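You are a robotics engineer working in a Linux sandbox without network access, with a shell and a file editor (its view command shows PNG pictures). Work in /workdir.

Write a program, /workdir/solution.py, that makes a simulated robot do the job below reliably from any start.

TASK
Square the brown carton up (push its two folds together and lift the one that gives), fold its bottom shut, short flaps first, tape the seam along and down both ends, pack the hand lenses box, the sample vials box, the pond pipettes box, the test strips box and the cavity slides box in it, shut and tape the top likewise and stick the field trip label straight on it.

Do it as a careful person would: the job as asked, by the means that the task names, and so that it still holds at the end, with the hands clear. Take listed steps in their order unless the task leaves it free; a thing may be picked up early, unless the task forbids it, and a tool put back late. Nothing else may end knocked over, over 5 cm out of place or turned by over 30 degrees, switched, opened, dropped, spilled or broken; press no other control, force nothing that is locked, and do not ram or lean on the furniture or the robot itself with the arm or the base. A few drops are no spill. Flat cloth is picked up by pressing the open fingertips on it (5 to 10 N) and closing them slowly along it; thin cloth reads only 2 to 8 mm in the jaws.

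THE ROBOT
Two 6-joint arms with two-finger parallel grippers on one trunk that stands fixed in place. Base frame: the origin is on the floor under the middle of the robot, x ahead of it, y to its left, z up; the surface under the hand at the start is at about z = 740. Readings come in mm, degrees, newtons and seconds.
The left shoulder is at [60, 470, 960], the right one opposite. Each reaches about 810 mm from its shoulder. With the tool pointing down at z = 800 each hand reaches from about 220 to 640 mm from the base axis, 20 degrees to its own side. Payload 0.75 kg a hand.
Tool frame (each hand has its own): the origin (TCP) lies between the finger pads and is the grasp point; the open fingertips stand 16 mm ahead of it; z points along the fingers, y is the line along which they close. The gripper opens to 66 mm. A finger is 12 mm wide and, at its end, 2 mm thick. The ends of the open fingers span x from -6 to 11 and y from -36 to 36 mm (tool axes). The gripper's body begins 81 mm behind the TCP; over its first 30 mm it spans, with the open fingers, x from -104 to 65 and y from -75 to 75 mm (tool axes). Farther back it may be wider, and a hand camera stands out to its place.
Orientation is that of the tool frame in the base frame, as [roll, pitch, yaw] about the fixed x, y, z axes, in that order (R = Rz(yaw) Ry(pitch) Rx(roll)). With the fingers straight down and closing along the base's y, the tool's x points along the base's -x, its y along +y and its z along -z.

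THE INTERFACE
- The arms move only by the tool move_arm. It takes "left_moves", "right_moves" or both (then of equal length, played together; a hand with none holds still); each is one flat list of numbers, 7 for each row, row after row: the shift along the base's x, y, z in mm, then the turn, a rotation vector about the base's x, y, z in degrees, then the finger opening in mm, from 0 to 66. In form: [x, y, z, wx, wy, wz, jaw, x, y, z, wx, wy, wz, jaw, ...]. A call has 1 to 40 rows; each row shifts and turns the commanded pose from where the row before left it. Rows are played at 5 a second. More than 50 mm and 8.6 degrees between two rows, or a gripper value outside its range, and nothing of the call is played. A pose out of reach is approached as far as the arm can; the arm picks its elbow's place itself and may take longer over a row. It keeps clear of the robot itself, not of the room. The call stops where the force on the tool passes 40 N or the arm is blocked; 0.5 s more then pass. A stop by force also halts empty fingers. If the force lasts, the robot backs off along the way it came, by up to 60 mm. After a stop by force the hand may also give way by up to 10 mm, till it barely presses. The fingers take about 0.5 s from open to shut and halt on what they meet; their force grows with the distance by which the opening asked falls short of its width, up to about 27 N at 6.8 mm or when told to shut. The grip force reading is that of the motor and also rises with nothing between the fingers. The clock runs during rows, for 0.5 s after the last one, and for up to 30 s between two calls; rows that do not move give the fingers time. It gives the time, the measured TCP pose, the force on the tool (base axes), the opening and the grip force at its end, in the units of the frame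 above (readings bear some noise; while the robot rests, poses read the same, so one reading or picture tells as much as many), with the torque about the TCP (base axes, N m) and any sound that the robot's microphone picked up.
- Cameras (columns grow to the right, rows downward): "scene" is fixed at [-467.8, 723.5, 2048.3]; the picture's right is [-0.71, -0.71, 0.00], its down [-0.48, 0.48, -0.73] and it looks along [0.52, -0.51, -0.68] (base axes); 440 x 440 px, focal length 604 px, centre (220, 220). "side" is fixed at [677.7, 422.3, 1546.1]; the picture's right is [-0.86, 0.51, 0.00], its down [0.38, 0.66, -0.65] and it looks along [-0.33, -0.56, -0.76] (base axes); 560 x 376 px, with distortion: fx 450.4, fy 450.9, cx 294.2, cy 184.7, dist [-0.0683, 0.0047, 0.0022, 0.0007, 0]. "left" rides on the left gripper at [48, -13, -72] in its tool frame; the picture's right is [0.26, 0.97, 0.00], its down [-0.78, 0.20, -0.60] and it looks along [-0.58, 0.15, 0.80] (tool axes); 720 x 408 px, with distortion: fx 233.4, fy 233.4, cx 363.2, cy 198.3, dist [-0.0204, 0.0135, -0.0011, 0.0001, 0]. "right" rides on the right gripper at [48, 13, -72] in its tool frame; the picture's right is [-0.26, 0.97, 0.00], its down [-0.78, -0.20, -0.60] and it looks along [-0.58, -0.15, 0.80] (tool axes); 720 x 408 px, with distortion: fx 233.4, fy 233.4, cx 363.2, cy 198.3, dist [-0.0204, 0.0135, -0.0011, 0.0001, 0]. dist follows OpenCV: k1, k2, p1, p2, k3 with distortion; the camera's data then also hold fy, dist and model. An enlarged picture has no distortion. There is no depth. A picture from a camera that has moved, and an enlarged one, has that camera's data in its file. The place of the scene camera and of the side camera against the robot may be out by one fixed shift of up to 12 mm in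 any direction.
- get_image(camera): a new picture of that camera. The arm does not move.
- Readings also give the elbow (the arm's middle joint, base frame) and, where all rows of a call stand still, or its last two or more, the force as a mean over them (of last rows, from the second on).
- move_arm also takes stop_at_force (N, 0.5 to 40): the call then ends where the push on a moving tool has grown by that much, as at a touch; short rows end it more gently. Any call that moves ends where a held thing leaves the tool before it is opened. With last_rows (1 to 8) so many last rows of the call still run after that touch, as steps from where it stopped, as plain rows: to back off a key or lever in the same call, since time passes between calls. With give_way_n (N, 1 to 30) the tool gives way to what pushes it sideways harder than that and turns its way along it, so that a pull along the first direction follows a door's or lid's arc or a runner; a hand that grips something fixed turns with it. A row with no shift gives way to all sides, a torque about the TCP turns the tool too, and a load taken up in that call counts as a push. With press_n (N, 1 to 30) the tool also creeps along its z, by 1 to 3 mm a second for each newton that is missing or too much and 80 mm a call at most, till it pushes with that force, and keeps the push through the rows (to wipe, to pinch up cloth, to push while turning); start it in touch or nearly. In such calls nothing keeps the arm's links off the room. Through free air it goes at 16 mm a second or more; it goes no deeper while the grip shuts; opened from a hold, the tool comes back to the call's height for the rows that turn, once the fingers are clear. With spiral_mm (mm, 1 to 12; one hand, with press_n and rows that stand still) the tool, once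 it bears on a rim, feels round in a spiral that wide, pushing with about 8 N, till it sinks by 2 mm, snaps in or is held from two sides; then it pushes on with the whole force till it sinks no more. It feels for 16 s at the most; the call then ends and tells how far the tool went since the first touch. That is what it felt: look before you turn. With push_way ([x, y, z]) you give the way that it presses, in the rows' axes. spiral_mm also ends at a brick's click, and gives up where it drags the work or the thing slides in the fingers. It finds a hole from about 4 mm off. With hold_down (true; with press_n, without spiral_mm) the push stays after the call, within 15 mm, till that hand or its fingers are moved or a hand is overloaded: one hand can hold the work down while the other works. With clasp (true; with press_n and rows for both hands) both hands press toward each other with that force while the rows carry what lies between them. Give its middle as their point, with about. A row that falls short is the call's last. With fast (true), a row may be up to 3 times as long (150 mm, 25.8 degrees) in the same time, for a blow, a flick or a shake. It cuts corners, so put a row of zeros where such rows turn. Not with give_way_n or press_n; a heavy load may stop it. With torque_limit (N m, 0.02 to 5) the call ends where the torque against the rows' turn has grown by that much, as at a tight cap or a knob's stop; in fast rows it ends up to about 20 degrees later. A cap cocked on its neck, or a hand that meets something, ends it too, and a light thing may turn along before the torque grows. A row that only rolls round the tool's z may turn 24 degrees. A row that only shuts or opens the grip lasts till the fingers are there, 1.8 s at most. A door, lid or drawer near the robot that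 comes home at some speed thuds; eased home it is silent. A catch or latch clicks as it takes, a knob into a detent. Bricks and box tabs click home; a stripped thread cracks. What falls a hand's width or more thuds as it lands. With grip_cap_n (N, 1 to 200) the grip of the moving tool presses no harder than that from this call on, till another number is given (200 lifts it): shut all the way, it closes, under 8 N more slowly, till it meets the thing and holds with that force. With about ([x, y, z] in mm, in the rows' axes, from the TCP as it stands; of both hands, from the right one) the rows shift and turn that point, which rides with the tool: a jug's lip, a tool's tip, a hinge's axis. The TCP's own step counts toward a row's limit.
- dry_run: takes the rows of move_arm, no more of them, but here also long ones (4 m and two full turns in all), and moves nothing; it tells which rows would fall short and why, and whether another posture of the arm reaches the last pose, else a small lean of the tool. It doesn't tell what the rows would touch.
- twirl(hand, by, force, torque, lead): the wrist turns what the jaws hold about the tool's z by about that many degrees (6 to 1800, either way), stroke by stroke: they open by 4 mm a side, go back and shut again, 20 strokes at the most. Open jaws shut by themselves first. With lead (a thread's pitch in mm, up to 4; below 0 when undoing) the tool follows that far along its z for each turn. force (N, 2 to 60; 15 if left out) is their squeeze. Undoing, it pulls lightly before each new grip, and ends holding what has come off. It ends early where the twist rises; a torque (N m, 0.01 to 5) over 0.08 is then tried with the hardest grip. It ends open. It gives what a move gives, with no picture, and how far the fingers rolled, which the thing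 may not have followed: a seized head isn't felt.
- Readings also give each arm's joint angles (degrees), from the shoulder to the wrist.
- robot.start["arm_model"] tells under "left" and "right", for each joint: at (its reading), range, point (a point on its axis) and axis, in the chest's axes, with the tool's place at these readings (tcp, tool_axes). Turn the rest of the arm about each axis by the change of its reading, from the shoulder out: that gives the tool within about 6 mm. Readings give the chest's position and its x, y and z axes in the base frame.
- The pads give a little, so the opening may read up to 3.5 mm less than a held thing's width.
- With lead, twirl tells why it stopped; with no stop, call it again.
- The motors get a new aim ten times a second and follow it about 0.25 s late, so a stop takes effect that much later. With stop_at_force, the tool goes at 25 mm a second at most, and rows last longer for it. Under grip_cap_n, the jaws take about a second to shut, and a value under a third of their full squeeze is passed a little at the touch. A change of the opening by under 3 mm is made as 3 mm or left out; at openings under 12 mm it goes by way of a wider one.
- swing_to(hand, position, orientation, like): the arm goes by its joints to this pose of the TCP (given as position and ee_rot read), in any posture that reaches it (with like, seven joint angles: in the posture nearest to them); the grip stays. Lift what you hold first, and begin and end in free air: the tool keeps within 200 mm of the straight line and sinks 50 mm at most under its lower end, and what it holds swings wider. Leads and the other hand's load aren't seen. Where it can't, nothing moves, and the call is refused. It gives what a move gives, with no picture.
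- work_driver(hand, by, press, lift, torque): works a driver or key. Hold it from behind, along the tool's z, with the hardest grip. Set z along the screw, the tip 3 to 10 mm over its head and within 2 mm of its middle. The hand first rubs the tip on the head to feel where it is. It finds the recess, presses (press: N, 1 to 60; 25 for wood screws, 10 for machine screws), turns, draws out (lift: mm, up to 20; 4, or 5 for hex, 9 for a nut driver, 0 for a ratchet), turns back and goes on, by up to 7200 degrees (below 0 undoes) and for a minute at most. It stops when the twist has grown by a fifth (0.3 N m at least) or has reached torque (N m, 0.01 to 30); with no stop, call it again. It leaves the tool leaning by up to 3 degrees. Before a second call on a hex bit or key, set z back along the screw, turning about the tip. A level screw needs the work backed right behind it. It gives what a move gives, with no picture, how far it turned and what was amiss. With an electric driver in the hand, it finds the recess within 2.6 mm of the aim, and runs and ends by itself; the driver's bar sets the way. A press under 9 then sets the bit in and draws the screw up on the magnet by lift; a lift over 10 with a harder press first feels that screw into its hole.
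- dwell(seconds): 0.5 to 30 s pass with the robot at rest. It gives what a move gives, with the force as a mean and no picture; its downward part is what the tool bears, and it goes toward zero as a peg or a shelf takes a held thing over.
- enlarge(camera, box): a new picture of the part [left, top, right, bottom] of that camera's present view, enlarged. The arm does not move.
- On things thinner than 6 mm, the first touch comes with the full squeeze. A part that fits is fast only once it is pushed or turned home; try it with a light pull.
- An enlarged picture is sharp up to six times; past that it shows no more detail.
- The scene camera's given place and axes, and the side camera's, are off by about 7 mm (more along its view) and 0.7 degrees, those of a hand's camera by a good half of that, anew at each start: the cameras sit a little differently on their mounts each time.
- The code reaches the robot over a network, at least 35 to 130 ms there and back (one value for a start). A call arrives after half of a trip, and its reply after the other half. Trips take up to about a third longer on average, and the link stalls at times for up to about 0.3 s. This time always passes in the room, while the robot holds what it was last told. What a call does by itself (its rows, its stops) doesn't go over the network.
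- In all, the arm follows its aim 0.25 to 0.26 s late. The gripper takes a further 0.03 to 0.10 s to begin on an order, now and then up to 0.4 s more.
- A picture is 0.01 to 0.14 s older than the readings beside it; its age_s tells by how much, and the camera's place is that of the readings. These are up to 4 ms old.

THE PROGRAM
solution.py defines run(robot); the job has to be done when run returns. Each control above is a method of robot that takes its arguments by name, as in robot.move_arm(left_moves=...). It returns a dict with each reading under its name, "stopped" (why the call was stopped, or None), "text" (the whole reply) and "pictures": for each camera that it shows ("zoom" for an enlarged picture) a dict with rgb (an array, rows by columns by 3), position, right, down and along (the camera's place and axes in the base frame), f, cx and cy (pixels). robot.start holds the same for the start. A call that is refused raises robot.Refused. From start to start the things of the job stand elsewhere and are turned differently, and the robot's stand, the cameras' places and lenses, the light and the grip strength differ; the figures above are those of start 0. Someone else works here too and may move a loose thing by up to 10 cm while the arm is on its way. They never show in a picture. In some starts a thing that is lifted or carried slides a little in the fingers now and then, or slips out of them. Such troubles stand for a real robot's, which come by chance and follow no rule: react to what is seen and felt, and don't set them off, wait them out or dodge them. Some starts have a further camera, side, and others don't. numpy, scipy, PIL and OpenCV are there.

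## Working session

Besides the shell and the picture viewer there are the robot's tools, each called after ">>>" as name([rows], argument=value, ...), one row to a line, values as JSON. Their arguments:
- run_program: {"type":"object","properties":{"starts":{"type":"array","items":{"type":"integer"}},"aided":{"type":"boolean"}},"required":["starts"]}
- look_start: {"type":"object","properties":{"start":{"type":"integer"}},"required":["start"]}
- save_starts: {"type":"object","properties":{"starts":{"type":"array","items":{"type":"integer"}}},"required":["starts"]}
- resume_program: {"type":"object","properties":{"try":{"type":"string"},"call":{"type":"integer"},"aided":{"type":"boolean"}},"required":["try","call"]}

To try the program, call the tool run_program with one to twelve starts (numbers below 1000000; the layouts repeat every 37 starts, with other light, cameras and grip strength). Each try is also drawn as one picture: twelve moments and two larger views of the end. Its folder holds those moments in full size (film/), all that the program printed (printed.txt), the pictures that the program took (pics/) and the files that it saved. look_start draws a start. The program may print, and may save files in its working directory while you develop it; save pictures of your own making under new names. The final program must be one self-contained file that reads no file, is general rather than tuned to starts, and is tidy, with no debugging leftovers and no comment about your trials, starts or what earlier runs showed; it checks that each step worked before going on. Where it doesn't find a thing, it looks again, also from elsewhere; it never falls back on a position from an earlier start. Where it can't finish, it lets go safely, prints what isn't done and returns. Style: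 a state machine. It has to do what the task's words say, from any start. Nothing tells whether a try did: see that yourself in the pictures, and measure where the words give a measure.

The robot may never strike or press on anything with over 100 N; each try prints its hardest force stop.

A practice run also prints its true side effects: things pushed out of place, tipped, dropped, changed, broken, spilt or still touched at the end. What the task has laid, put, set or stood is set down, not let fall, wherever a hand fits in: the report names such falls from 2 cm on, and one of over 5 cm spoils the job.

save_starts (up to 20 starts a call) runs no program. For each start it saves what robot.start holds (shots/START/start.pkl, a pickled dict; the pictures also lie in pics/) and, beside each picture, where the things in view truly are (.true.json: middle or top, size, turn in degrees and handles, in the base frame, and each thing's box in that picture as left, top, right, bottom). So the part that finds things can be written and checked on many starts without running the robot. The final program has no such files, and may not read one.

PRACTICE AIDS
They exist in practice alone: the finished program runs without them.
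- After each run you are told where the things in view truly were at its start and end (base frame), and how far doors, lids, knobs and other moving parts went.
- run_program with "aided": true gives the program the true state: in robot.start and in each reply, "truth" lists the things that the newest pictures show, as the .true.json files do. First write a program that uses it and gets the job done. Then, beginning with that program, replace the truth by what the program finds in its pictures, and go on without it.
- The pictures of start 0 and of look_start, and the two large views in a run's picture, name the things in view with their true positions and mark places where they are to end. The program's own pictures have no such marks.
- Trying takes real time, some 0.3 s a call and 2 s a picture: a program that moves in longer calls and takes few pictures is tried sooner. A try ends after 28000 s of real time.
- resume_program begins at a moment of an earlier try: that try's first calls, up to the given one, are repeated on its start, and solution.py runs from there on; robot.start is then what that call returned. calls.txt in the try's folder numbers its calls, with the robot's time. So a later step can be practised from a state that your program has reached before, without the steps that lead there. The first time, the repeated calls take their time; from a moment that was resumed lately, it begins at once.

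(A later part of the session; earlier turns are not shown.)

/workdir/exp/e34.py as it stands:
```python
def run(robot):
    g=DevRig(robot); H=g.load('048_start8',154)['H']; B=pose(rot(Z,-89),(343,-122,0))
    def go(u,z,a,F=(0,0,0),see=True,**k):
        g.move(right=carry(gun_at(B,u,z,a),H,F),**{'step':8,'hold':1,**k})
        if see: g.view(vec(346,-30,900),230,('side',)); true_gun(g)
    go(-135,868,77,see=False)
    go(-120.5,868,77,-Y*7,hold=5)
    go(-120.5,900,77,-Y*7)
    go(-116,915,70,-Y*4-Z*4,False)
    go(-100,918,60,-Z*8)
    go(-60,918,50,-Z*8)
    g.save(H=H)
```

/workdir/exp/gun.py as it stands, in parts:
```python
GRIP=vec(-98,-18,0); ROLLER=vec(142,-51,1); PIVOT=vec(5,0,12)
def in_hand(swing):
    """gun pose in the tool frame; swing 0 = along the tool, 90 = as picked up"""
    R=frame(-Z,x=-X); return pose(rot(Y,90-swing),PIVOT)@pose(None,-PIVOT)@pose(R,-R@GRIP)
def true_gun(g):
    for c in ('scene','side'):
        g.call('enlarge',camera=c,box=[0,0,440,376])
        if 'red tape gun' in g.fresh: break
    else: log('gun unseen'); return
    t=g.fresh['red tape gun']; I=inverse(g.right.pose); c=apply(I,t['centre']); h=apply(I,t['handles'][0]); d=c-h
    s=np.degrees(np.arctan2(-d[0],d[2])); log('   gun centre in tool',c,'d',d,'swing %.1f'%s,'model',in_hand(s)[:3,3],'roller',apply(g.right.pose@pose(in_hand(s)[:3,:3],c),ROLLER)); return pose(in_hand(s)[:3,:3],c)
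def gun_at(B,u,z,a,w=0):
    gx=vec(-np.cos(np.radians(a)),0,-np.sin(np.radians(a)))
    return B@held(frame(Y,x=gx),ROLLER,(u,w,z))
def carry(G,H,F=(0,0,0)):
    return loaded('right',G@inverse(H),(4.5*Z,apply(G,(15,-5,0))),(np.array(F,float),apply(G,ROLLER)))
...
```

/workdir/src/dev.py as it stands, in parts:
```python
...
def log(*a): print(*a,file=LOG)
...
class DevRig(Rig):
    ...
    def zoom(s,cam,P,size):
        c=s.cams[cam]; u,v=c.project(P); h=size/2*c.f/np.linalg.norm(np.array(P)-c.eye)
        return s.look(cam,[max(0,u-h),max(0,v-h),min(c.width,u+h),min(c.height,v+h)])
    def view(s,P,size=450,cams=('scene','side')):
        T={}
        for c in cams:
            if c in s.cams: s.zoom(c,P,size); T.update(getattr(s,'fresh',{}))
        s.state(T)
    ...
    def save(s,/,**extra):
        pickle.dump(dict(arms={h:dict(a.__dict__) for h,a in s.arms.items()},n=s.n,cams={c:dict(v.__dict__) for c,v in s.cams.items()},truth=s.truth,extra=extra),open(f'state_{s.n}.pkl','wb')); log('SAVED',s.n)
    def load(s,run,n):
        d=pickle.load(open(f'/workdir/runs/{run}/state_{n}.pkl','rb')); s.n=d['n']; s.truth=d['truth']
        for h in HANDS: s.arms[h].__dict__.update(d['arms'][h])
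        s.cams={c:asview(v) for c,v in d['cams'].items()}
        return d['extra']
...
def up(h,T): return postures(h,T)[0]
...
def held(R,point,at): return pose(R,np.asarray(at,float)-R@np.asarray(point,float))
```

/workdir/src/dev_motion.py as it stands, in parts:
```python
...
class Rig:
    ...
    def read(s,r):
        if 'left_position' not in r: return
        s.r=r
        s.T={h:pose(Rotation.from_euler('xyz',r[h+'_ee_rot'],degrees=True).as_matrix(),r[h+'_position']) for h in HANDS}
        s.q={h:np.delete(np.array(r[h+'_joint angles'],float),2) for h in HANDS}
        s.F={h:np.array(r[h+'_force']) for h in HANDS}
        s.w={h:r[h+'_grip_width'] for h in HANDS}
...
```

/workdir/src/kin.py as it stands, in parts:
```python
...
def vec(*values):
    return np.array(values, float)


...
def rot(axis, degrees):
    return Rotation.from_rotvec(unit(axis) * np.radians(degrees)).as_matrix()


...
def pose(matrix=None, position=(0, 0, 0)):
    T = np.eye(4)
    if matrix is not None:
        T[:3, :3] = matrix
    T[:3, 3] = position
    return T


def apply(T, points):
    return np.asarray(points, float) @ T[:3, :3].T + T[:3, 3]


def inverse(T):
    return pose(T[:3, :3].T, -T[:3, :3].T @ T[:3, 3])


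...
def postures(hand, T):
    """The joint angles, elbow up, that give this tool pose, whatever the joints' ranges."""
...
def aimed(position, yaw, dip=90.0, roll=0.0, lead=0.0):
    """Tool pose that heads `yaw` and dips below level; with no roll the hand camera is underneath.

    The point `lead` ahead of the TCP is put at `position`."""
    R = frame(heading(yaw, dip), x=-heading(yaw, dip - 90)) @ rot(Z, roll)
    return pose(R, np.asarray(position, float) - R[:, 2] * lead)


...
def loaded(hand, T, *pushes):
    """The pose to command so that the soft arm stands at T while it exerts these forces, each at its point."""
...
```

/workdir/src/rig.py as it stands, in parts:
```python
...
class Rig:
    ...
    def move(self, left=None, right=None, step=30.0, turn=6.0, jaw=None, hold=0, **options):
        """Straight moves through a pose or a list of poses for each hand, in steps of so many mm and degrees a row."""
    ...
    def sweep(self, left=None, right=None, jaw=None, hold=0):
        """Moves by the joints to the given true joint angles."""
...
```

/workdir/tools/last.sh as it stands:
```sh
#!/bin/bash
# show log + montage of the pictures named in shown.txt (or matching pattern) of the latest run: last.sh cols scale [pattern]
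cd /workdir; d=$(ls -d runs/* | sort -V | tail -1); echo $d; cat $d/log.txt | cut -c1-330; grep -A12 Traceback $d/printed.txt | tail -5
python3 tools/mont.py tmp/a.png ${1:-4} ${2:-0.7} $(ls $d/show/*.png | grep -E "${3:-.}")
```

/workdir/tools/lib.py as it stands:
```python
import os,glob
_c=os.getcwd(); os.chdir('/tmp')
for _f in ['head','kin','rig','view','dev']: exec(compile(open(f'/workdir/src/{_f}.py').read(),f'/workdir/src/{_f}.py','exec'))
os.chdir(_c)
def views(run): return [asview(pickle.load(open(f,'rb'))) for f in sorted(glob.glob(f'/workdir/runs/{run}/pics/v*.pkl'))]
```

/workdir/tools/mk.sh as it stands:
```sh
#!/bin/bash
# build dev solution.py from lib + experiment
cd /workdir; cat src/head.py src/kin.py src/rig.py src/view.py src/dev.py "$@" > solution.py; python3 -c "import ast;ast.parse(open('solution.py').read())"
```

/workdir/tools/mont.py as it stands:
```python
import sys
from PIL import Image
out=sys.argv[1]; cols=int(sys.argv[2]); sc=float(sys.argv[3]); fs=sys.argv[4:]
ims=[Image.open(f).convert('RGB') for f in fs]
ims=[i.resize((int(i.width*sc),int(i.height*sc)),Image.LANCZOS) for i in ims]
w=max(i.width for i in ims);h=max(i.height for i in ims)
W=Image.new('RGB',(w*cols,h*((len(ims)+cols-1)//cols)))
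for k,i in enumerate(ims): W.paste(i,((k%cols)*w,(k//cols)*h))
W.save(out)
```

```bash
cd /workdir; sed -i 's/go(-120.5,900,77/go(-120.5,900,72/; s/go(-116,915,70/go(-116,915,68/' exp/e34.py; tools/mk.sh exp/gun.py exp/e34.py
```

```text
(no output)
```

>>> resume_program(try="048_start8", call=154, aided=true)

```text
start 8: the program ran to its end; ended at 234 s after 14 calls; force stops 0; side effects: pond box back bottom is still touched; pond gun is still touched; picture: runs/049_start8/film.png
truly, at the start (base frame, mm): brown carton middle [390.0, -133.0, 743.0], turned -90.0 degrees; hand lenses box middle [283.0, 62.0, 756.0], turned -134.0 degrees; brown carton inside top [350.0, -133.0, 815.0], turned -90.0 degrees; sample vials box middle [438.0, 75.0, 757.0], turned 179.0 degrees; pond pipettes box middle [421.0, 240.0, 754.0], turned -88.0 degrees; test strips box middle [286.0, 250.0, 753.0], turned -109.0 degrees; cavity slides box middle [590.0, 115.0, 751.0], turned 120.0 degrees; field trip label middle [598.0, -108.0, 815.0], turned -90.0 degrees; brown carton back wall middle [390.0, -273.0, 752.0], turned to 178.0 degrees (shut 90.0, open 0.0); brown carton back top flap middle [471.0, -273.0, 752.0], turned to 0.0 degrees (shut 90.0, open 0.0); brown carton front top flap middle [471.0, -133.0, 743.0], turned to 0.0 degrees (shut 90.0, open 0.0); brown carton left wall middle [390.0, -98.0, 750.0], turned to 2.0 degrees (shut 90.0, open 0.0); brown carton back bottom flap middle [309.0, -273.0, 752.0], turned to 0.0 degrees (shut 90.0, open 0.0); brown carton left top flap middle [467.0, -98.0, 750.0], turned to 0.0 degrees (shut 90.0, open 0.0); brown carton front bottom flap middle [309.0, -133.0, 743.0], turned to 0.0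 degrees (shut 90.0, open 0.0); brown carton left bottom flap middle [313.0, -98.0, 750.0], turned to 0.0 degrees (shut 90.0, open 0.0)
truly, at the end (base frame, mm): brown carton middle [271.0, -121.0, 858.0], turned -89.0 degrees; hand lenses box middle [283.0, 62.0, 756.0], turned -134.0 degrees; brown carton inside top [343.0, -119.0, 898.0], turned -89.0 degrees; sample vials box middle [438.0, 75.0, 757.0], turned 179.0 degrees; pond pipettes box middle [421.0, 240.0, 754.0], turned -88.0 degrees; test strips box middle [286.0, 250.0, 753.0], turned -109.0 degrees; cavity slides box middle [590.0, 115.0, 751.0], turned 120.0 degrees; field trip label middle [598.0, -108.0, 815.0], turned -90.0 degrees; brown carton back bottom flap middle [379.0, -125.0, 903.0], turned to 90.4 degrees (shut 90.0, open 0.0); brown carton front bottom flap middle [307.0, -120.0, 903.0], turned to 90.2 degrees (shut 90.0, open 0.0); brown carton right bottom flap middle [346.0, -193.0, 900.0], turned to 90.0 degrees (shut 90.0, open 0.0); brown carton left bottom flap middle [340.0, -51.0, 900.0], turned to 90.0 degrees (shut 90.0, open 0.0); brown carton back wall middle [415.0, -124.0, 858.0], turned to 92.8 degrees (shut 90.0, open 0.0); brown carton right wall middle [345.0, -229.0, 858.0], turned to 87.2 degrees (shut 90.0, open 0.0); brown carton left wall middle [341.0, -15.0, 858.0], turned to 87.2 degrees (shut 90.0, open 0.0); red tape gun middle [342.0, -113.0, 1056.0], turned 91.0 degrees
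truly, parts that move: brown carton back wall turns from 90 (shut) to 0 (open) degrees: 178 at the start, 92.6 to 178 on the way, 92.8 at the end; brown carton back top flap turns from 90 (shut) to 0 (open) degrees: 0 at the start, -0.5 to 0 on the way, -0.5 at the end; brown carton front top flap turns from 90 (shut) to 0 (open) degrees: 0 at the start, 0 to 0 on the way, 0 at the end; brown carton left wall turns from 90 (shut) to 0 (open) degrees: 2 at the start, 2 to 87.4 on the way, 87.2 at the end; brown carton back bottom flap turns from 90 (shut) to 0 (open) degrees: 0 at the start, 0 to 90.4 on the way, 90.4 at the end; brown carton left top flap turns from 90 (shut) to 0 (open) degrees: 0 at the start, 0 to 0 on the way, 0 at the end; brown carton front bottom flap turns from 90 (shut) to 0 (open) degrees: 0 at the start, 0 to 90.2 on the way, 90.2 at the end; brown carton left bottom flap turns from 90 (shut) to 0 (open) degrees: 0 at the start, 0 to 90 on the way, 90 at the end
```

```bash
cd /workdir; tools/last.sh 2 1.1
```

```text
runs/049_start8
155 t223 r p[ 328.2  -14.9 1127.7] e[-0.2 -1.  -8.4] F[ -8. -15. -14.] w21.6 
156 t225 r p[ 336.5  -32.5 1122.3] e[-4.9  7.  -9.8] F[11. 21.  6.] w21.6 
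   TRUTH {'brown carton': ([270.0, -120.0, 858.0], -89.0, 90), 'red tape gun': ([346.0, 14.0, 1011.0], 92.0, 90)} Bb=90 Bw=93 Fb=88 Lb=90 Lw=87 Rb=90 Rw=87
   gun centre in tool [  7.   21.5 118.9] d [13.8 20.6 91.5] swing -8.6 model [  8.5  18.  115.6] roller [345.8  -5.4 861.4]
159 t227 r p[ 336.2  -55.3 1150.8] e[ -4.8   6.8 -10.1] F[10. 19.  6.] w21.6 
   TRUTH {'brown carton': ([270.0, -120.0, 858.0], -89.0, 90), 'red tape gun': ([346.0, 0.0, 1043.0], 92.0, 90)} Bb=90 Bw=93 Fb=88 Lb=90 Lw=87 Rb=90 Rw=87
   gun centre in tool [  6.6  20.8 119.6] d [13.7 19.3 91.9] swing -8.5 model [  8.3  18.  115.6] roller [345.4  -6.5 892.3]
162 t229 r p[ 335.4  -74.4 1160. ] e[-1.3  4.7 -7.5] F[10. 15.  6.] w21.6 
163 t231 r p[ 328.6 -118.7 1148.5] e[-3.3  5.2 -6.2] F[ 8. 13.  2.] w22.1  heard=rip
   TRUTH {'brown carton': ([270.0, -121.0, 858.0], -89.0, 90), 'red tape gun': ([335.0, -40.0, 1057.0], 94.0, 91)} Bb=90 Bw=93 Fb=88 Lb=90 Lw=87 Rb=90 Rw=87
   gun centre in tool [  6.   23.4 118.4] d [13.5 22.7 91.1] swing -8.4 model [  8.3  18.  115.6] roller [331.3 -14.6 908.3]
166 t234 r p[ 333.3 -204.7 1134.7] e[0.2 0.7 1.2] F[6. 4. 4.] w21.6  heard=rip
   TRUTH {'brown carton': ([271.0, -121.0, 858.0], -89.0, 90), 'red tape gun': ([342.0, -113.0, 1056.0], 91.0, 90)} Bb=90 Bw=93 Fb=90 Lb=90 Lw=87 Rb=90 Rw=87
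   gun centre in tool [  6.3  19.8 119.3] d [13.6 19.7 92.4] swing -8.4 model [  8.1  18.  115.6] roller [341.  -61.  914.3]
SAVED 168
```

View /workdir/tmp/a.png

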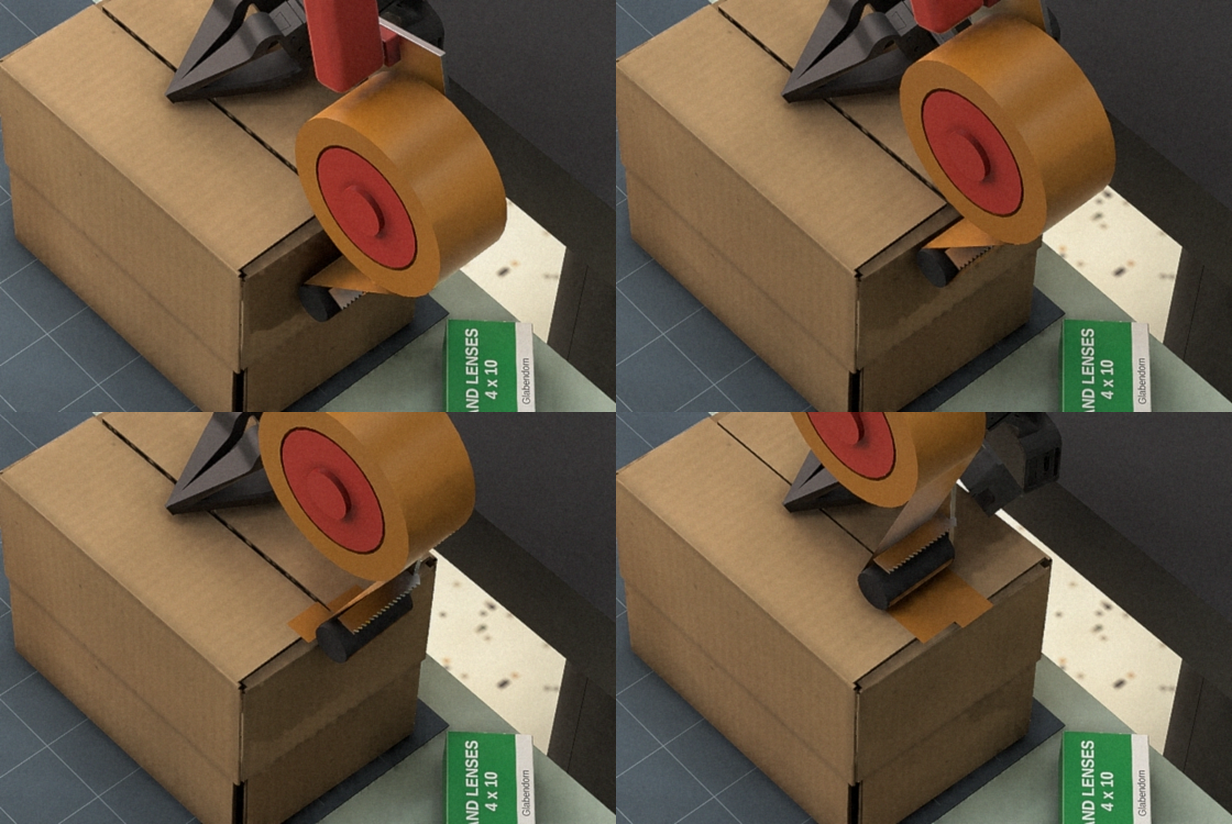

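```bash
cd /workdir
cat > exp/e35.py <<'E'
def run(robot):
    g=DevRig(robot); H=g.load('049_start8',168)['H']; B=pose(rot(Z,-89),(343,-122,0))
    def flat(z,u=20,w=12,F=0):
        T=B@held(aimed((0,0,0),75,27,180)[:3,:3],(0,0,15.5),(u,w,906+z)); return loaded('left',T,(-Z*F,T[:3,3]))
    def go(u,z,a,F=(0,0,0),see=True,**k):
        g.move(right=carry(gun_at(B,u,z,a),H,F),**{'step':8,'hold':1,**k})
        if see: g.view(vec(346,-200,900),300,('side',)); true_gun(g)
    g.move(left=[flat(15),flat(15,5,-48),flat(0,5,-48,12)],step=15,hold=1); g.view(vec(346,-100,900),300,('side',))
    go(95,915,45,-Z*8); g.save(H=H)
    go(112,913,50,-Z*6+Y*2,False)
    go(118,900,55,Y*4-Z*2,False)
    go(118,860,55,Y*4-Z*2); g.zoom('scene',vec(346,-230,880),260); g.save(H=H)
    for a in (45,35):
        go(118,860,a,Y*4-Z*2,False); g.zoom('scene',vec(346,-230,880),260)
    go(150,850,35); g.zoom('scene',vec(346,-230,880),260); g.save(H=H)
E
tools/mk.sh exp/gun.py exp/e35.py
```

```text
(no output)
```

>>> resume_program(try="049_start8", call=168, aided=true)

```text
start 8: the program ran to its end; ended at 253 s after 19 calls; force stops 0; side effects: pond box front bottom is still touched; pond gun is still touched; picture: runs/050_start8/film.png
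truly, at the start (base frame, mm): brown carton middle [390.0, -133.0, 743.0], turned -90.0 degrees; hand lenses box middle [283.0, 62.0, 756.0], turned -134.0 degrees; brown carton inside top [350.0, -133.0, 815.0], turned -90.0 degrees; sample vials box middle [438.0, 75.0, 757.0], turned 179.0 degrees; pond pipettes box middle [421.0, 240.0, 754.0], turned -88.0 degrees; test strips box middle [286.0, 250.0, 753.0], turned -109.0 degrees; cavity slides box middle [590.0, 115.0, 751.0], turned 120.0 degrees; field trip label middle [598.0, -108.0, 815.0], turned -90.0 degrees; brown carton back wall middle [390.0, -273.0, 752.0], turned to 178.0 degrees (shut 90.0, open 0.0); brown carton back top flap middle [471.0, -273.0, 752.0], turned to 0.0 degrees (shut 90.0, open 0.0); brown carton front top flap middle [471.0, -133.0, 743.0], turned to 0.0 degrees (shut 90.0, open 0.0); brown carton left wall middle [390.0, -98.0, 750.0], turned to 2.0 degrees (shut 90.0, open 0.0); brown carton back bottom flap middle [309.0, -273.0, 752.0], turned to 0.0 degrees (shut 90.0, open 0.0); brown carton left top flap middle [467.0, -98.0, 750.0], turned to 0.0 degrees (shut 90.0, open 0.0); brown carton front bottom flap middle [309.0, -133.0, 743.0], turned to 0.0 degrees (shut 90.0, open 0.0); brown carton left bottom flap middle [313.0, -98.0, 750.0], turned to 0.0 degrees (shut 90.0, open 0.0)
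truly, at the end (base frame, mm): brown carton middle [272.0, -121.0, 858.0], turned -89.0 degrees; hand lenses box middle [283.0, 62.0, 756.0], turned -134.0 degrees; brown carton inside top [344.0, -119.0, 898.0], turned -89.0 degrees; sample vials box middle [438.0, 75.0, 757.0], turned 179.0 degrees; pond pipettes box middle [421.0, 240.0, 754.0], turned -88.0 degrees; test strips box middle [286.0, 250.0, 753.0], turned -109.0 degrees; cavity slides box middle [590.0, 115.0, 751.0], turned 120.0 degrees; field trip label middle [598.0, -108.0, 815.0], turned -90.0 degrees; brown carton front bottom flap middle [307.0, -120.0, 903.0], turned to 90.3 degrees (shut 90.0, open 0.0); brown carton left bottom flap middle [341.0, -51.0, 900.0], turned to 90.0 degrees (shut 90.0, open 0.0); brown carton right bottom flap middle [347.0, -193.0, 900.0], turned to 90.0 degrees (shut 90.0, open 0.0); brown carton back bottom flap middle [380.0, -125.0, 903.0], turned to 90.3 degrees (shut 90.0, open 0.0); brown carton left wall middle [341.0, -15.0, 858.0], turned to 87.2 degrees (shut 90.0, open 0.0); brown carton right wall middle [346.0, -229.0, 858.0], turned to 87.2 degrees (shut 90.0, open 0.0); brown carton front top flap middle [273.0, -120.0, 777.0], turned to 1.9 degrees (shut 90.0, open 0.0); red tape gun middle [351.0, -343.0, 1011.0], turned 90.0 degrees
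truly, parts that move: brown carton back wall turns from 90 (shut) to 0 (open) degrees: 178 at the start, 92.8 to 178 on the way, 92.8 at the end; brown carton back top flap turns from 90 (shut) to 0 (open) degrees: 0 at the start, 0 to 0 on the way, 0 at the end; brown carton front top flap turns from 90 (shut) to 0 (open) degrees: 0 at the start, 0 to 2.7 on the way, 1.9 at the end; brown carton left wall turns from 90 (shut) to 0 (open) degrees: 2 at the start, 2 to 87.2 on the way, 87.2 at the end; brown carton back bottom flap turns from 90 (shut) to 0 (open) degrees: 0 at the start, 0 to 90.4 on the way, 90.3 at the end; brown carton left top flap turns from 90 (shut) to 0 (open) degrees: 0 at the start, 0 to 0 on the way, 0 at the end; brown carton front bottom flap turns from 90 (shut) to 0 (open) degrees: 0 at the start, 0 to 90.4 on the way, 90.3 at the end; brown carton left bottom flap turns from 90 (shut) to 0 (open) degrees: 0 at the start, 0 to 90 on the way, 90 at the end
```

```bash
cd /workdir; tools/last.sh 4 0.75
```

```text
runs/050_start8
169 t237 l p[ 280.6 -124.2  914.1] e[ 1.1 -4.7 25.5] F[-1.  4. 17.] w0.0 
   TRUTH {'brown carton': ([271.0, -121.0, 858.0], -89.0, 90), 'red tape gun': ([342.0, -113.0, 1056.0], 91.0, 90)} Bb=90 Fb=90 Ft=3 Lb=90 Lw=87 Rb=90 Rw=87
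171 t242 r p[ 337.3 -378.  1117.3] e[ 2.2  1.9 -1.7] F[-1.  2.  3.] w21.8  heard=rip, rip, rip, rip
   TRUTH {'brown carton': ([271.0, -121.0, 858.0], -89.0, 90), 'red tape gun': ([345.0, -278.0, 1049.0], 92.0, 90)} Bb=90 Fb=90 Ft=3 Lb=90 Lw=87 Rb=90 Rw=87
   gun centre in tool [  6.4  21.6 119.2] d [12.9 20.7 92.6] swing -7.9 model [  7.3  18.  115.7] roller [ 343.7 -212.9  912.9]
SAVED 173
174 t244 r p[ 337.  -374.5 1129.4] e[ 2.4 -0.9 -4. ] F[ 1.  2. -4.] w21.8 
175 t245 r p[ 332.6 -353.7 1138.7] e[-0.6  0.4  1.7] F[ 0. -2.  0.] w21.8 
176 t247 r p[ 333.2 -347.4 1111.2] e[-0.4  6.8 14.3] F[ 3. -2. 17.] w25.2  heard=rip
   TRUTH {'brown carton': ([271.0, -121.0, 858.0], -89.0, 90), 'red tape gun': ([344.0, -247.0, 1048.0], 88.0, 86)} Bb=90 Fb=90 Ft=2 Lb=90 Lw=87 Rb=90 Rw=87
   gun centre in tool [  6.5  36.5 113.2] d [13.6 33.  89. ] swing -8.7 model [  8.7  18.  115.6] roller [ 347.  -195.3  906.3]
SAVED 179
180 t249 r p[ 338.2 -387.5 1076.9] e[2.8 6.1 5.1] F[0. 1. 9.] w26.3 
182 t251 r p[ 339.6 -425.  1042.6] e[3.  3.3 2.6] F[1. 2. 6.] w26.3  heard=rip
184 t253 r p[ 341.7 -459.6 1034.2] e[3.5 5.5 4.1] F[-4.  4.  7.] w27.7  heard=rip
   TRUTH {'brown carton': ([272.0, -121.0, 858.0], -89.0, 90), 'red tape gun': ([351.0, -343.0, 1011.0], 90.0, 86)} Bb=90 Fb=90 Ft=2 Lb=90 Lw=87 Rb=90 Rw=87
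   gun centre in tool [  4.9  41.  111.9] d [12.1 36.3 87.2] swing -7.9 model [  7.3  18.  115.7] roller [ 351.3 -248.5  893.4]
SAVED 187
```

View /workdir/tmp/a.png

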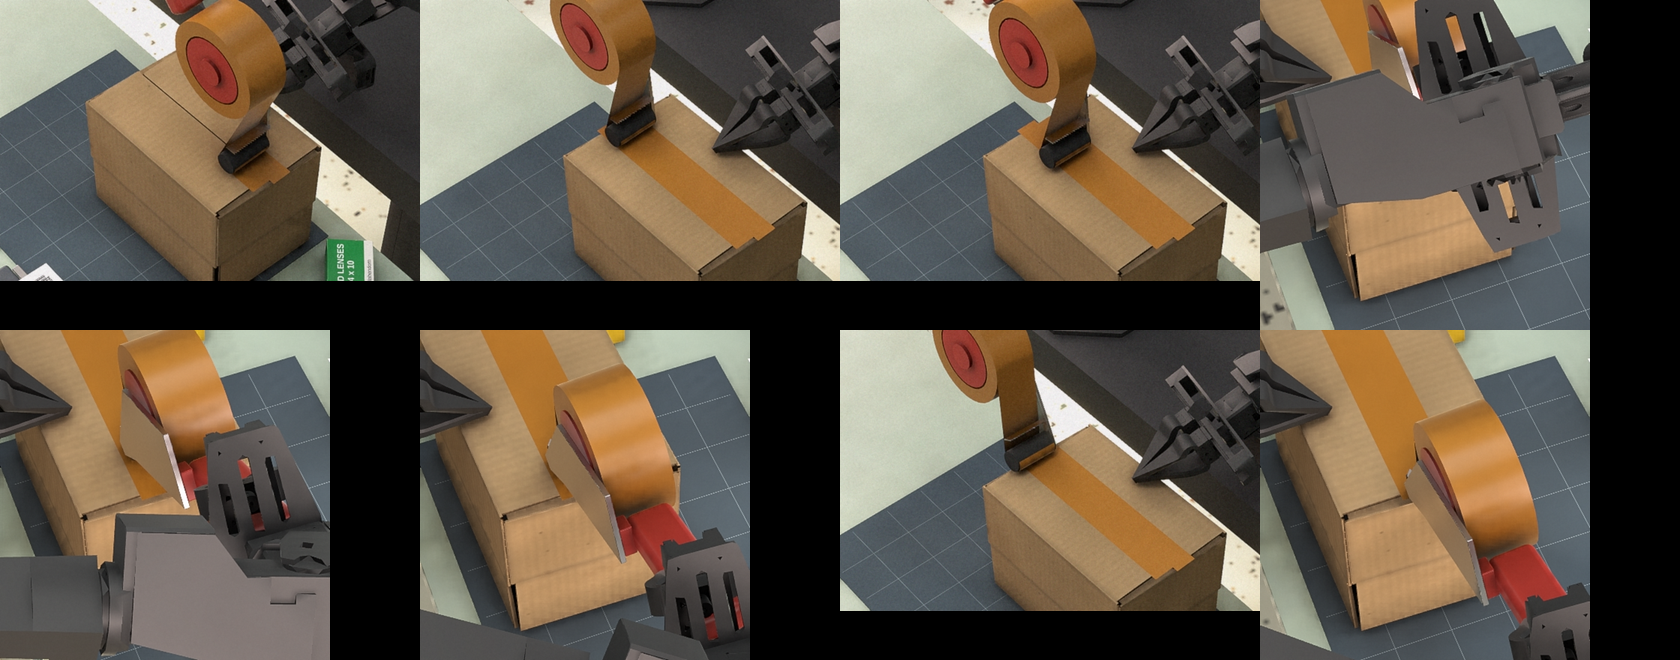

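```bash
cd /workdir; python3 - <<'E'
s=open('exp/gun.py').read()
i=s.index("    s=np.degrees(np.arctan2(-d[0]"); j=s.index("def gun_at")
s=s[:i]+'''    s=np.degrees(np.arctan2(-d[0],d[2])); p=np.degrees(np.arcsin(d[1]/np.linalg.norm(d)))-10.4
    R=in_hand(s)[:3,:3]; log('   gun c',c,'swing %.1f pitch %.1f'%(s,p),'roller',apply(g.right.pose@pose(R@rot(Z,p),c),ROLLER)); return pose(R@rot(Z,p),c)
'''+s[j:]
open('exp/gun.py','w').write(s)
E
cat > exp/e35.py <<'E'
def run(robot):
    g=DevRig(robot); H=g.load('050_start8',173)['H']; B=pose(rot(Z,-89),(343,-122,0))
    def go(u,z,a,F=(0,0,0),see=True,**k):
        g.move(right=carry(gun_at(B,u,z,a),H,F),**{'step':8,'hold':1,**k}); true_gun(g)
        if see: g.zoom('scene',vec(346,-230,880),220)
    go(115,915,50,-Z*5,False)
    go(130,908,55,see=False)
    go(128,892,55)
    go(120,885,55,Y*3,False)
    go(120,858,55,Y*3); g.save(H=H)
    for a in (45,35): go(120,858,a,Y*3)
    go(150,850,35); go(200,900,45);  g.save(H=H)
E
tools/mk.sh exp/gun.py exp/e35.py
```

```text
(no output)
```

>>> resume_program(try="050_start8", call=173, aided=true)

```text
start 8: the program ran to its end; ended at 259 s after 25 calls; force stops 0; side effects: pond box front bottom is still touched; pond gun is still touched; picture: runs/051_start8/film.png
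truly, at the start (base frame, mm): brown carton middle [390.0, -133.0, 743.0], turned -90.0 degrees; hand lenses box middle [283.0, 62.0, 756.0], turned -134.0 degrees; brown carton inside top [350.0, -133.0, 815.0], turned -90.0 degrees; sample vials box middle [438.0, 75.0, 757.0], turned 179.0 degrees; pond pipettes box middle [421.0, 240.0, 754.0], turned -88.0 degrees; test strips box middle [286.0, 250.0, 753.0], turned -109.0 degrees; cavity slides box middle [590.0, 115.0, 751.0], turned 120.0 degrees; field trip label middle [598.0, -108.0, 815.0], turned -90.0 degrees; brown carton back wall middle [390.0, -273.0, 752.0], turned to 178.0 degrees (shut 90.0, open 0.0); brown carton back top flap middle [471.0, -273.0, 752.0], turned to 0.0 degrees (shut 90.0, open 0.0); brown carton front top flap middle [471.0, -133.0, 743.0], turned to 0.0 degrees (shut 90.0, open 0.0); brown carton left wall middle [390.0, -98.0, 750.0], turned to 2.0 degrees (shut 90.0, open 0.0); brown carton back bottom flap middle [309.0, -273.0, 752.0], turned to 0.0 degrees (shut 90.0, open 0.0); brown carton left top flap middle [467.0, -98.0, 750.0], turned to 0.0 degrees (shut 90.0, open 0.0); brown carton front bottom flap middle [309.0, -133.0, 743.0], turned to 0.0 degrees (shut 90.0, open 0.0); brown carton left bottom flap middle [313.0, -98.0, 750.0], turned to 0.0 degrees (shut 90.0, open 0.0)
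truly, at the end (base frame, mm): brown carton middle [275.0, -120.0, 858.0], turned -89.0 degrees; hand lenses box middle [283.0, 62.0, 756.0], turned -134.0 degrees; brown carton inside top [347.0, -118.0, 898.0], turned -89.0 degrees; sample vials box middle [438.0, 75.0, 757.0], turned 179.0 degrees; pond pipettes box middle [421.0, 240.0, 754.0], turned -88.0 degrees; test strips box middle [286.0, 250.0, 753.0], turned -109.0 degrees; cavity slides box middle [590.0, 115.0, 751.0], turned 120.0 degrees; field trip label middle [598.0, -108.0, 815.0], turned -90.0 degrees; brown carton front bottom flap middle [311.0, -119.0, 903.0], turned to 90.3 degrees (shut 90.0, open 0.0); brown carton left bottom flap middle [344.0, -50.0, 900.0], turned to 90.0 degrees (shut 90.0, open 0.0); brown carton right bottom flap middle [350.0, -193.0, 900.0], turned to 90.0 degrees (shut 90.0, open 0.0); brown carton back bottom flap middle [383.0, -124.0, 903.0], turned to 90.2 degrees (shut 90.0, open 0.0); brown carton right wall middle [349.0, -228.0, 858.0], turned to 87.2 degrees (shut 90.0, open 0.0); brown carton left wall middle [344.0, -15.0, 858.0], turned to 87.2 degrees (shut 90.0, open 0.0); brown carton front top flap middle [275.0, -120.0, 777.0], turned to -0.6 degrees (shut 90.0, open 0.0); red tape gun middle [342.0, -389.0, 1032.0], turned 94.0 degrees
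truly, parts that move: brown carton back wall turns from 90 (shut) to 0 (open) degrees: 178 at the start, 92.8 to 178 on the way, 92.8 at the end; brown carton back top flap turns from 90 (shut) to 0 (open) degrees: 0 at the start, 0 to 0 on the way, 0 at the end; brown carton front top flap turns from 90 (shut) to 0 (open) degrees: 0 at the start, -0.8 to 2.7 on the way, -0.6 at the end; brown carton left wall turns from 90 (shut) to 0 (open) degrees: 2 at the start, 2 to 87.2 on the way, 87.2 at the end; brown carton back bottom flap turns from 90 (shut) to 0 (open) degrees: 0 at the start, 0 to 90.4 on the way, 90.2 at the end; brown carton left top flap turns from 90 (shut) to 0 (open) degrees: 0 at the start, 0 to 0 on the way, 0 at the end; brown carton front bottom flap turns from 90 (shut) to 0 (open) degrees: 0 at the start, 0 to 90.3 on the way, 90.3 at the end; brown carton left bottom flap turns from 90 (shut) to 0 (open) degrees: 0 at the start, 0 to 90 on the way, 90 at the end
```

```bash
cd /workdir; tools/last.sh 3 0.85
```

```text
runs/051_start8
174 t244 r p[ 337.9 -380.1 1131. ] e[ 2.5 -0.6 -4.4] F[ 1.  0. -5.] w21.8 
   gun c [  6.6  22.5 118.9] swing -8.5 pitch 2.7 roller [ 342.1 -226.3  916.5]
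176 t245 r p[ 335.3 -375.5 1138.7] e[ 0.2 -3.3 -5.8] F[ 2. -2. -7.] w21.6 
   gun c [  5.7  16.2 120.3] swing -7.9 pitch -0.5 roller [ 345.8 -254.3  904.2]
178 t247 r p[ 334.8 -374.3 1123.9] e[-0.5 -4.  -4.7] F[ 7. -1.  1.] w21.6 
   gun c [  6.2  16.  120.3] swing -8.4 pitch -0.9 roller [ 346.4 -254.4  888.9]
181 t248 r p[ 334.1 -362.4 1119.3] e[ 0.2 -5.5 -4. ] F[ 7. -3.  0.] w21.6 
gun unseen
184 t250 r p[ 337.4 -367.6 1107.5] e[  3.1 -10.6  11.2] F[  2. -12.  20.] w21.6  heard=snap
   gun c [ 11.9  14.9 120. ] swing -10.7 pitch -1.6 roller [ 349.9 -244.3  874.5]
SAVED 186
187 t252 r p[ 337.6 -399.9 1063.9] e[ 1.5 -3.6 -7.2] F[ 1. -0. -2.] w21.6  heard=rip, snap
   gun c [ 10.1  14.1 119.9] swing -9.9 pitch -1.5 roller [ 337.1 -241.9  852.6]
190 t254 r p[ 337.6 -433.5 1031.7] e[ 0.2 -2.5 -7.6] F[ 0. -0. -2.] w21.6 
   gun c [ 10.2  13.4 119.5] swing -10.2 pitch -1.7 roller [ 334.5 -242.6  850.1]
193 t256 r p[ 336.9 -466.4 1022.9] e[-1.2 -1.3 -7.2] F[-5.  4. -6.] w21.6 
   gun c [ 10.6  13.2 119.6] swing -10.0 pitch -2.2 roller [ 335.3 -276.7  840.3]
196 t259 r p[ 336.2 -483.5 1107.3] e[-1.7 -2.5 -3.9] F[ 0.  1. -9.] w21.6 
   gun c [  9.5  13.2 119.8] swing -9.7 pitch -2.3 roller [ 338.6 -330.1  893.1]
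SAVED 198
```

View /workdir/tmp/a.png

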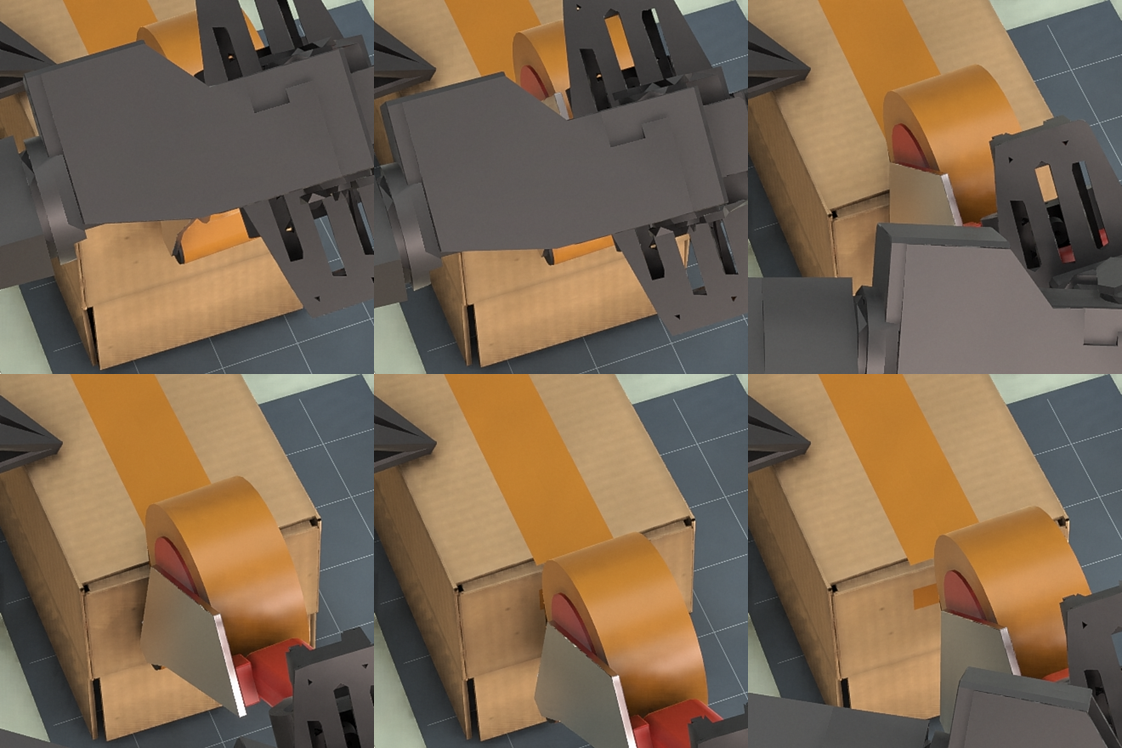

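```bash
cd /workdir
cat > exp/e35.py <<'E'
def run(robot):
    g=DevRig(robot); H=g.load('050_start8',173)['H']; B=pose(rot(Z,-89),(343,-122,0))
    H=pose(in_hand(-8.3)[:3,:3]@rot(Z,-1),(6,15.5,120))
    def go(u,z,a,F=(0,0,0),see=True,**k):
        g.move(right=carry(gun_at(B,u,z,a),H,F),**{'step':5,'hold':1,**k}); true_gun(g)
        if see: g.zoom('scene',vec(346,-230,880),200)
    go(100,908,32,-Z*4,False)
    go(114,908,30,-Z*3,False)
    go(121,904,30,see=False)
    go(120,896,30,Y*3)
    go(120,850,30,Y*4); g.save(H=H)
    for a in (45,52,58): go(120,850,a,Y*4,False)
    go(160,850,50,see=False); go(200,1000,45,step=25);  g.save(H=H)
E
tools/mk.sh exp/gun.py exp/e35.py
```

```text
(no output)
```

>>> resume_program(try="050_start8", call=173, aided=true)

```text
start 8: the program ran to its end; ended at 268 s after 23 calls; force stops 0; side effects: pond box front bottom is still touched; pond gun is still touched; picture: runs/052_start8/film.png
truly, at the start (base frame, mm): brown carton middle [390.0, -133.0, 743.0], turned -90.0 degrees; hand lenses box middle [283.0, 62.0, 756.0], turned -134.0 degrees; brown carton inside top [350.0, -133.0, 815.0], turned -90.0 degrees; sample vials box middle [438.0, 75.0, 757.0], turned 179.0 degrees; pond pipettes box middle [421.0, 240.0, 754.0], turned -88.0 degrees; test strips box middle [286.0, 250.0, 753.0], turned -109.0 degrees; cavity slides box middle [590.0, 115.0, 751.0], turned 120.0 degrees; field trip label middle [598.0, -108.0, 815.0], turned -90.0 degrees; brown carton back wall middle [390.0, -273.0, 752.0], turned to 178.0 degrees (shut 90.0, open 0.0); brown carton back top flap middle [471.0, -273.0, 752.0], turned to 0.0 degrees (shut 90.0, open 0.0); brown carton front top flap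 middle [471.0, -133.0, 743.0], turned to 0.0 degrees (shut 90.0, open 0.0); brown carton left wall middle [390.0, -98.0, 750.0], turned to 2.0 degrees (shut 90.0, open 0.0); brown carton back bottom flap middle [309.0, -273.0, 752.0], turned to 0.0 degrees (shut 90.0, open 0.0); brown carton left top flap middle [467.0, -98.0, 750.0], turned to 0.0 degrees (shut 90.0, open 0.0); brown carton front bottom flap middle [309.0, -133.0, 743.0], turned to 0.0 degrees (shut 90.0, open 0.0); brown carton left bottom flap middle [313.0, -98.0, 750.0], turned to 0.0 degrees (shut 90.0, open 0.0)
truly, at the end (base frame, mm): brown carton middle [271.0, -120.0, 858.0], turned -89.0 degrees; hand lenses box middle [283.0, 62.0, 756.0], turned -134.0 degrees; brown carton inside top [343.0, -119.0, 898.0], turned -89.0 degrees; sample vials box middle [438.0, 75.0, 757.0], turned 179.0 degrees; pond pipettes box middle [421.0, 240.0, 754.0], turned -88.0 degrees; test strips box middle [286.0, 250.0, 753.0], turned -109.0 degrees; cavity slides box middle [590.0, 115.0, 751.0], turned 120.0 degrees; field trip label middle [598.0, -108.0, 815.0], turned -90.0 degrees; brown carton front bottom flap middle [307.0, -120.0, 903.0], turned to 90.3 degrees (shut 90.0, open 0.0); brown carton left bottom flap middle [340.0, -51.0, 900.0], turned to 90.0 degrees (shut 90.0, open 0.0); brown carton right bottom flap middle [346.0, -193.0, 900.0], turned to 90.0 degrees (shut 90.0, open 0.0); brown carton back bottom flap middle [379.0, -125.0, 903.0], turned to 90.2 degrees (shut 90.0, open 0.0); brown carton right wall middle [345.0, -229.0, 858.0], turned to 87.2 degrees (shut 90.0, open 0.0); brown carton left wall middle [341.0, -15.0, 858.0], turned to 87.2 degrees (shut 90.0, open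 0.0); brown carton front top flap middle [273.0, -120.0, 777.0], turned to 2.7 degrees (shut 90.0, open 0.0); red tape gun middle [345.0, -396.0, 1126.0], turned 91.0 degrees
truly, parts that move: brown carton back wall turns from 90 (shut) to 0 (open) degrees: 178 at the start, 178 to 178 on the way, 178 at the end; brown carton back top flap turns from 90 (shut) to 0 (open) degrees: 0 at the start, 0 to 0 on the way, 0 at the end; brown carton front top flap turns from 90 (shut) to 0 (open) degrees: 0 at the start, 0 to 2.7 on the way, 2.7 at the end; brown carton left wall turns from 90 (shut) to 0 (open) degrees: 2 at the start, 2 to 87.2 on the way, 87.2 at the end; brown carton back bottom flap turns from 90 (shut) to 0 (open) degrees: 0 at the start, 0 to 90.3 on the way, 90.2 at the end; brown carton left top flap turns from 90 (shut) to 0 (open) degrees: 0 at the start, 0 to 0 on the way, 0 at the end; brown carton front bottom flap turns from 90 (shut) to 0 (open) degrees: 0 at the start, 0 to 90.3 on the way, 90.3 at the end; brown carton left bottom flap turns from 90 (shut) to 0 (open) degrees: 0 at the start, 0 to 90 on the way, 90 at the end
```

```bash
cd /workdir; tools/last.sh 3 0.85; cat > exp/e36.py <<'E'
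def run(robot):
    g=DevRig(robot); H=g.load('048_start8',154)['H']; B=pose(rot(Z,91),(343,-122,0)); B0=pose(rot(Z,-89),(343,-122,0))
    def go(u,z,a,F=(0,0,0),see=True,**k):
        g.move(right=carry(gun_at(B,u,z,a),H,F),**{'step':8,'hold':1,**k}); true_gun(g)
    g.move(right=[carry(gun_at(B0,-140,980,60),H),carry(gun_at(B0,200,980,70),H)])
    g.sweep(right=up('right',carry(gun_at(B,-190,960,85),H)))
    go(-140,860,82)
    for a in (82,88,94,100,106):
        log('a',a); go(-120,860,a,Y*5); go(-120,875,a,Y*5)
        if g.reply.get('heard'): break
        go(-130,860,a)
    go(-120,900,a,Y*5); go(-180,930,a-30); g.zoom('scene',vec(346,-230,880),200)
E
cat > /tmp/t.py <<'E'
exec(open('/workdir/tools/lib.py').read()); exec(open('/workdir/exp/gun.py').read())
B=pose(rot(Z,91),(343,-122,0)); H=in_hand(-8);B0=pose(rot(Z,-89),(343,-122,0))
print(postures('right',gun_at(B0,200,980,70)@inverse(H))[:1])
for u,z,a in ((-190,960,85),(-140,860,82),(-120,900,106),(-180,930,70)): print(u,z,a,postures('right',gun_at(B,u,z,a)@inverse(H))[:1])
E
python3 /tmp/t.py
```

```text
runs/052_start8
174 t246 r p[ 337.  -426.7 1070.5] e[ 1.1 -0.4 -4.4] F[2. 0. 2.] w21.8 
   gun c [  6.6  21.8 118.2] swing -8.3 pitch 2.5 roller [ 343.2 -213.1  916.8]
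176 t248 r p[ 337.6 -445.5 1064.8] e[ 1.1  0.2 -3.7] F[-5.  4. -3.] w21.6 
   gun c [  7.3  20.  119.2] swing -8.3 pitch 1.4 roller [ 343.6 -227.5  916.2]
178 t249 r p[ 338.7 -454.4 1061.5] e[ 1.2 -2.7 -5.6] F[-4.  4. -4.] w21.6 
   gun c [  6.6  15.4 120.6] swing -8.1 pitch -1.0 roller [ 348.8 -242.3  903.9]
180 t250 r p[ 337.5 -449.9 1053.5] e[ 0.2 -3.  -6.4] F[-0. -1. -1.] w22.7 
   gun c [  7.1   3.7 121.3] swing -8.1 pitch -7.1 roller [ 344.5 -254.1  876.7]
183 t253 r p[ 335.9 -447.5 1006.4] e[-1.4 -1.7 -7.3] F[ 0. -0.  0.] w22.7 
   gun c [  7.1   3.5 120.8] swing -8.0 pitch -6.6 roller [ 340.1 -250.9  830.5]
SAVED 185
186 t257 r p[ 334.  -399.4 1058.1] e[-1.7 -3.8 -5.9] F[ 1. -2. -8.] w22.7 
   gun c [  6.7   4.1 120.3] swing -8.1 pitch -6.4 roller [ 342.1 -253.2  839.4]
188 t259 r p[ 333.8 -371.5 1075.9] e[-0.6 -3.2 -6.7] F[ 1. -2. -8.] w22.7 
   gun c [  6.4   4.5 120.6] swing -8.1 pitch -6.5 roller [ 342.1 -253.5  840.6]
190 t261 r p[ 333.2 -349.8 1089.4] e[ 0.2 -6.3 -6.3] F[ 1. -4. -6.] w22.7 
   gun c [  6.4   4.6 120.3] swing -8.3 pitch -7.0 roller [ 344.6 -258.1  843.4]
192 t266 r p[ 336.6 -426.7 1067.3] e[-0.2 -3.8 -8. ] F[ 0.  1. -2.] w22.7  heard=snap
   gun c [  6.7   4.2 120.3] swing -7.8 pitch -6.8 roller [ 345.7 -305.3  834.2]
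194 t268 r p[ 336.  -486.4 1205.3] e[-0.6 -4.9 -6.2] F[ -5.   5. -10.] w22.7 
   gun c [  6.4   4.9 120.3] swing -7.9 pitch -6.7 roller [ 345.3 -344.5  984.2]
SAVED 196
[array([  5.2, -12.3,  71.5,  20.4, 109.6,  14.3])]
-190 960 85 [array([  27.1,   11.9,   42.3,   -1.3,  135.1, -154.4])]
-140 860 82 [array([  36.6,    9.8,   66.6,   -2. ,  114.7, -144.5])]
-120 900 106 [array([  12.4,   -3.6,   81. ,   17.9,  106.8, -165.2])]
-180 930 70 [array([  42.4,   26.1,   30.3,  -15.3,  142. , -147.7])]
```

View /workdir/tmp/a.png

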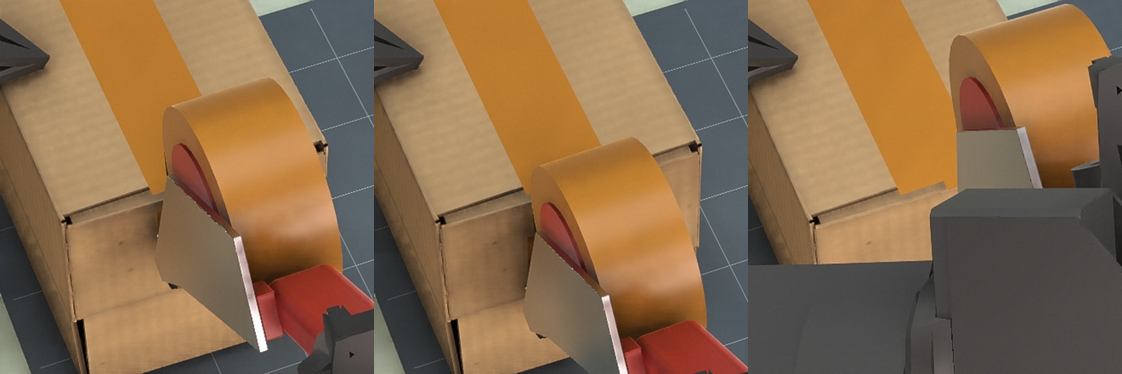

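```bash
cd /workdir
cat > exp/e36.py <<'E'
def run(robot):
    g=DevRig(robot); H=g.load('048_start8',154)['H']; B=pose(rot(Z,-89),(343,-122,0))
    def go(u,z,a,F=(0,0,0),see=True,**k):
        g.move(right=carry(gun_at(B,u,z,a),H,F),**{'step':5,'hold':1,**k}); true_gun(g)
    go(-135,855,77)
    for k,p in enumerate((20,30,38,46,54,62)):
        go(-120+p,855+5*k,77)
    go(-70,900,77); g.zoom('side',vec(346,-20,880),200)
    go(-100,930,70); g.zoom('side',vec(346,-20,880),200)
E
tools/mk.sh exp/gun.py exp/e36.py
```

```text
(no output)
```

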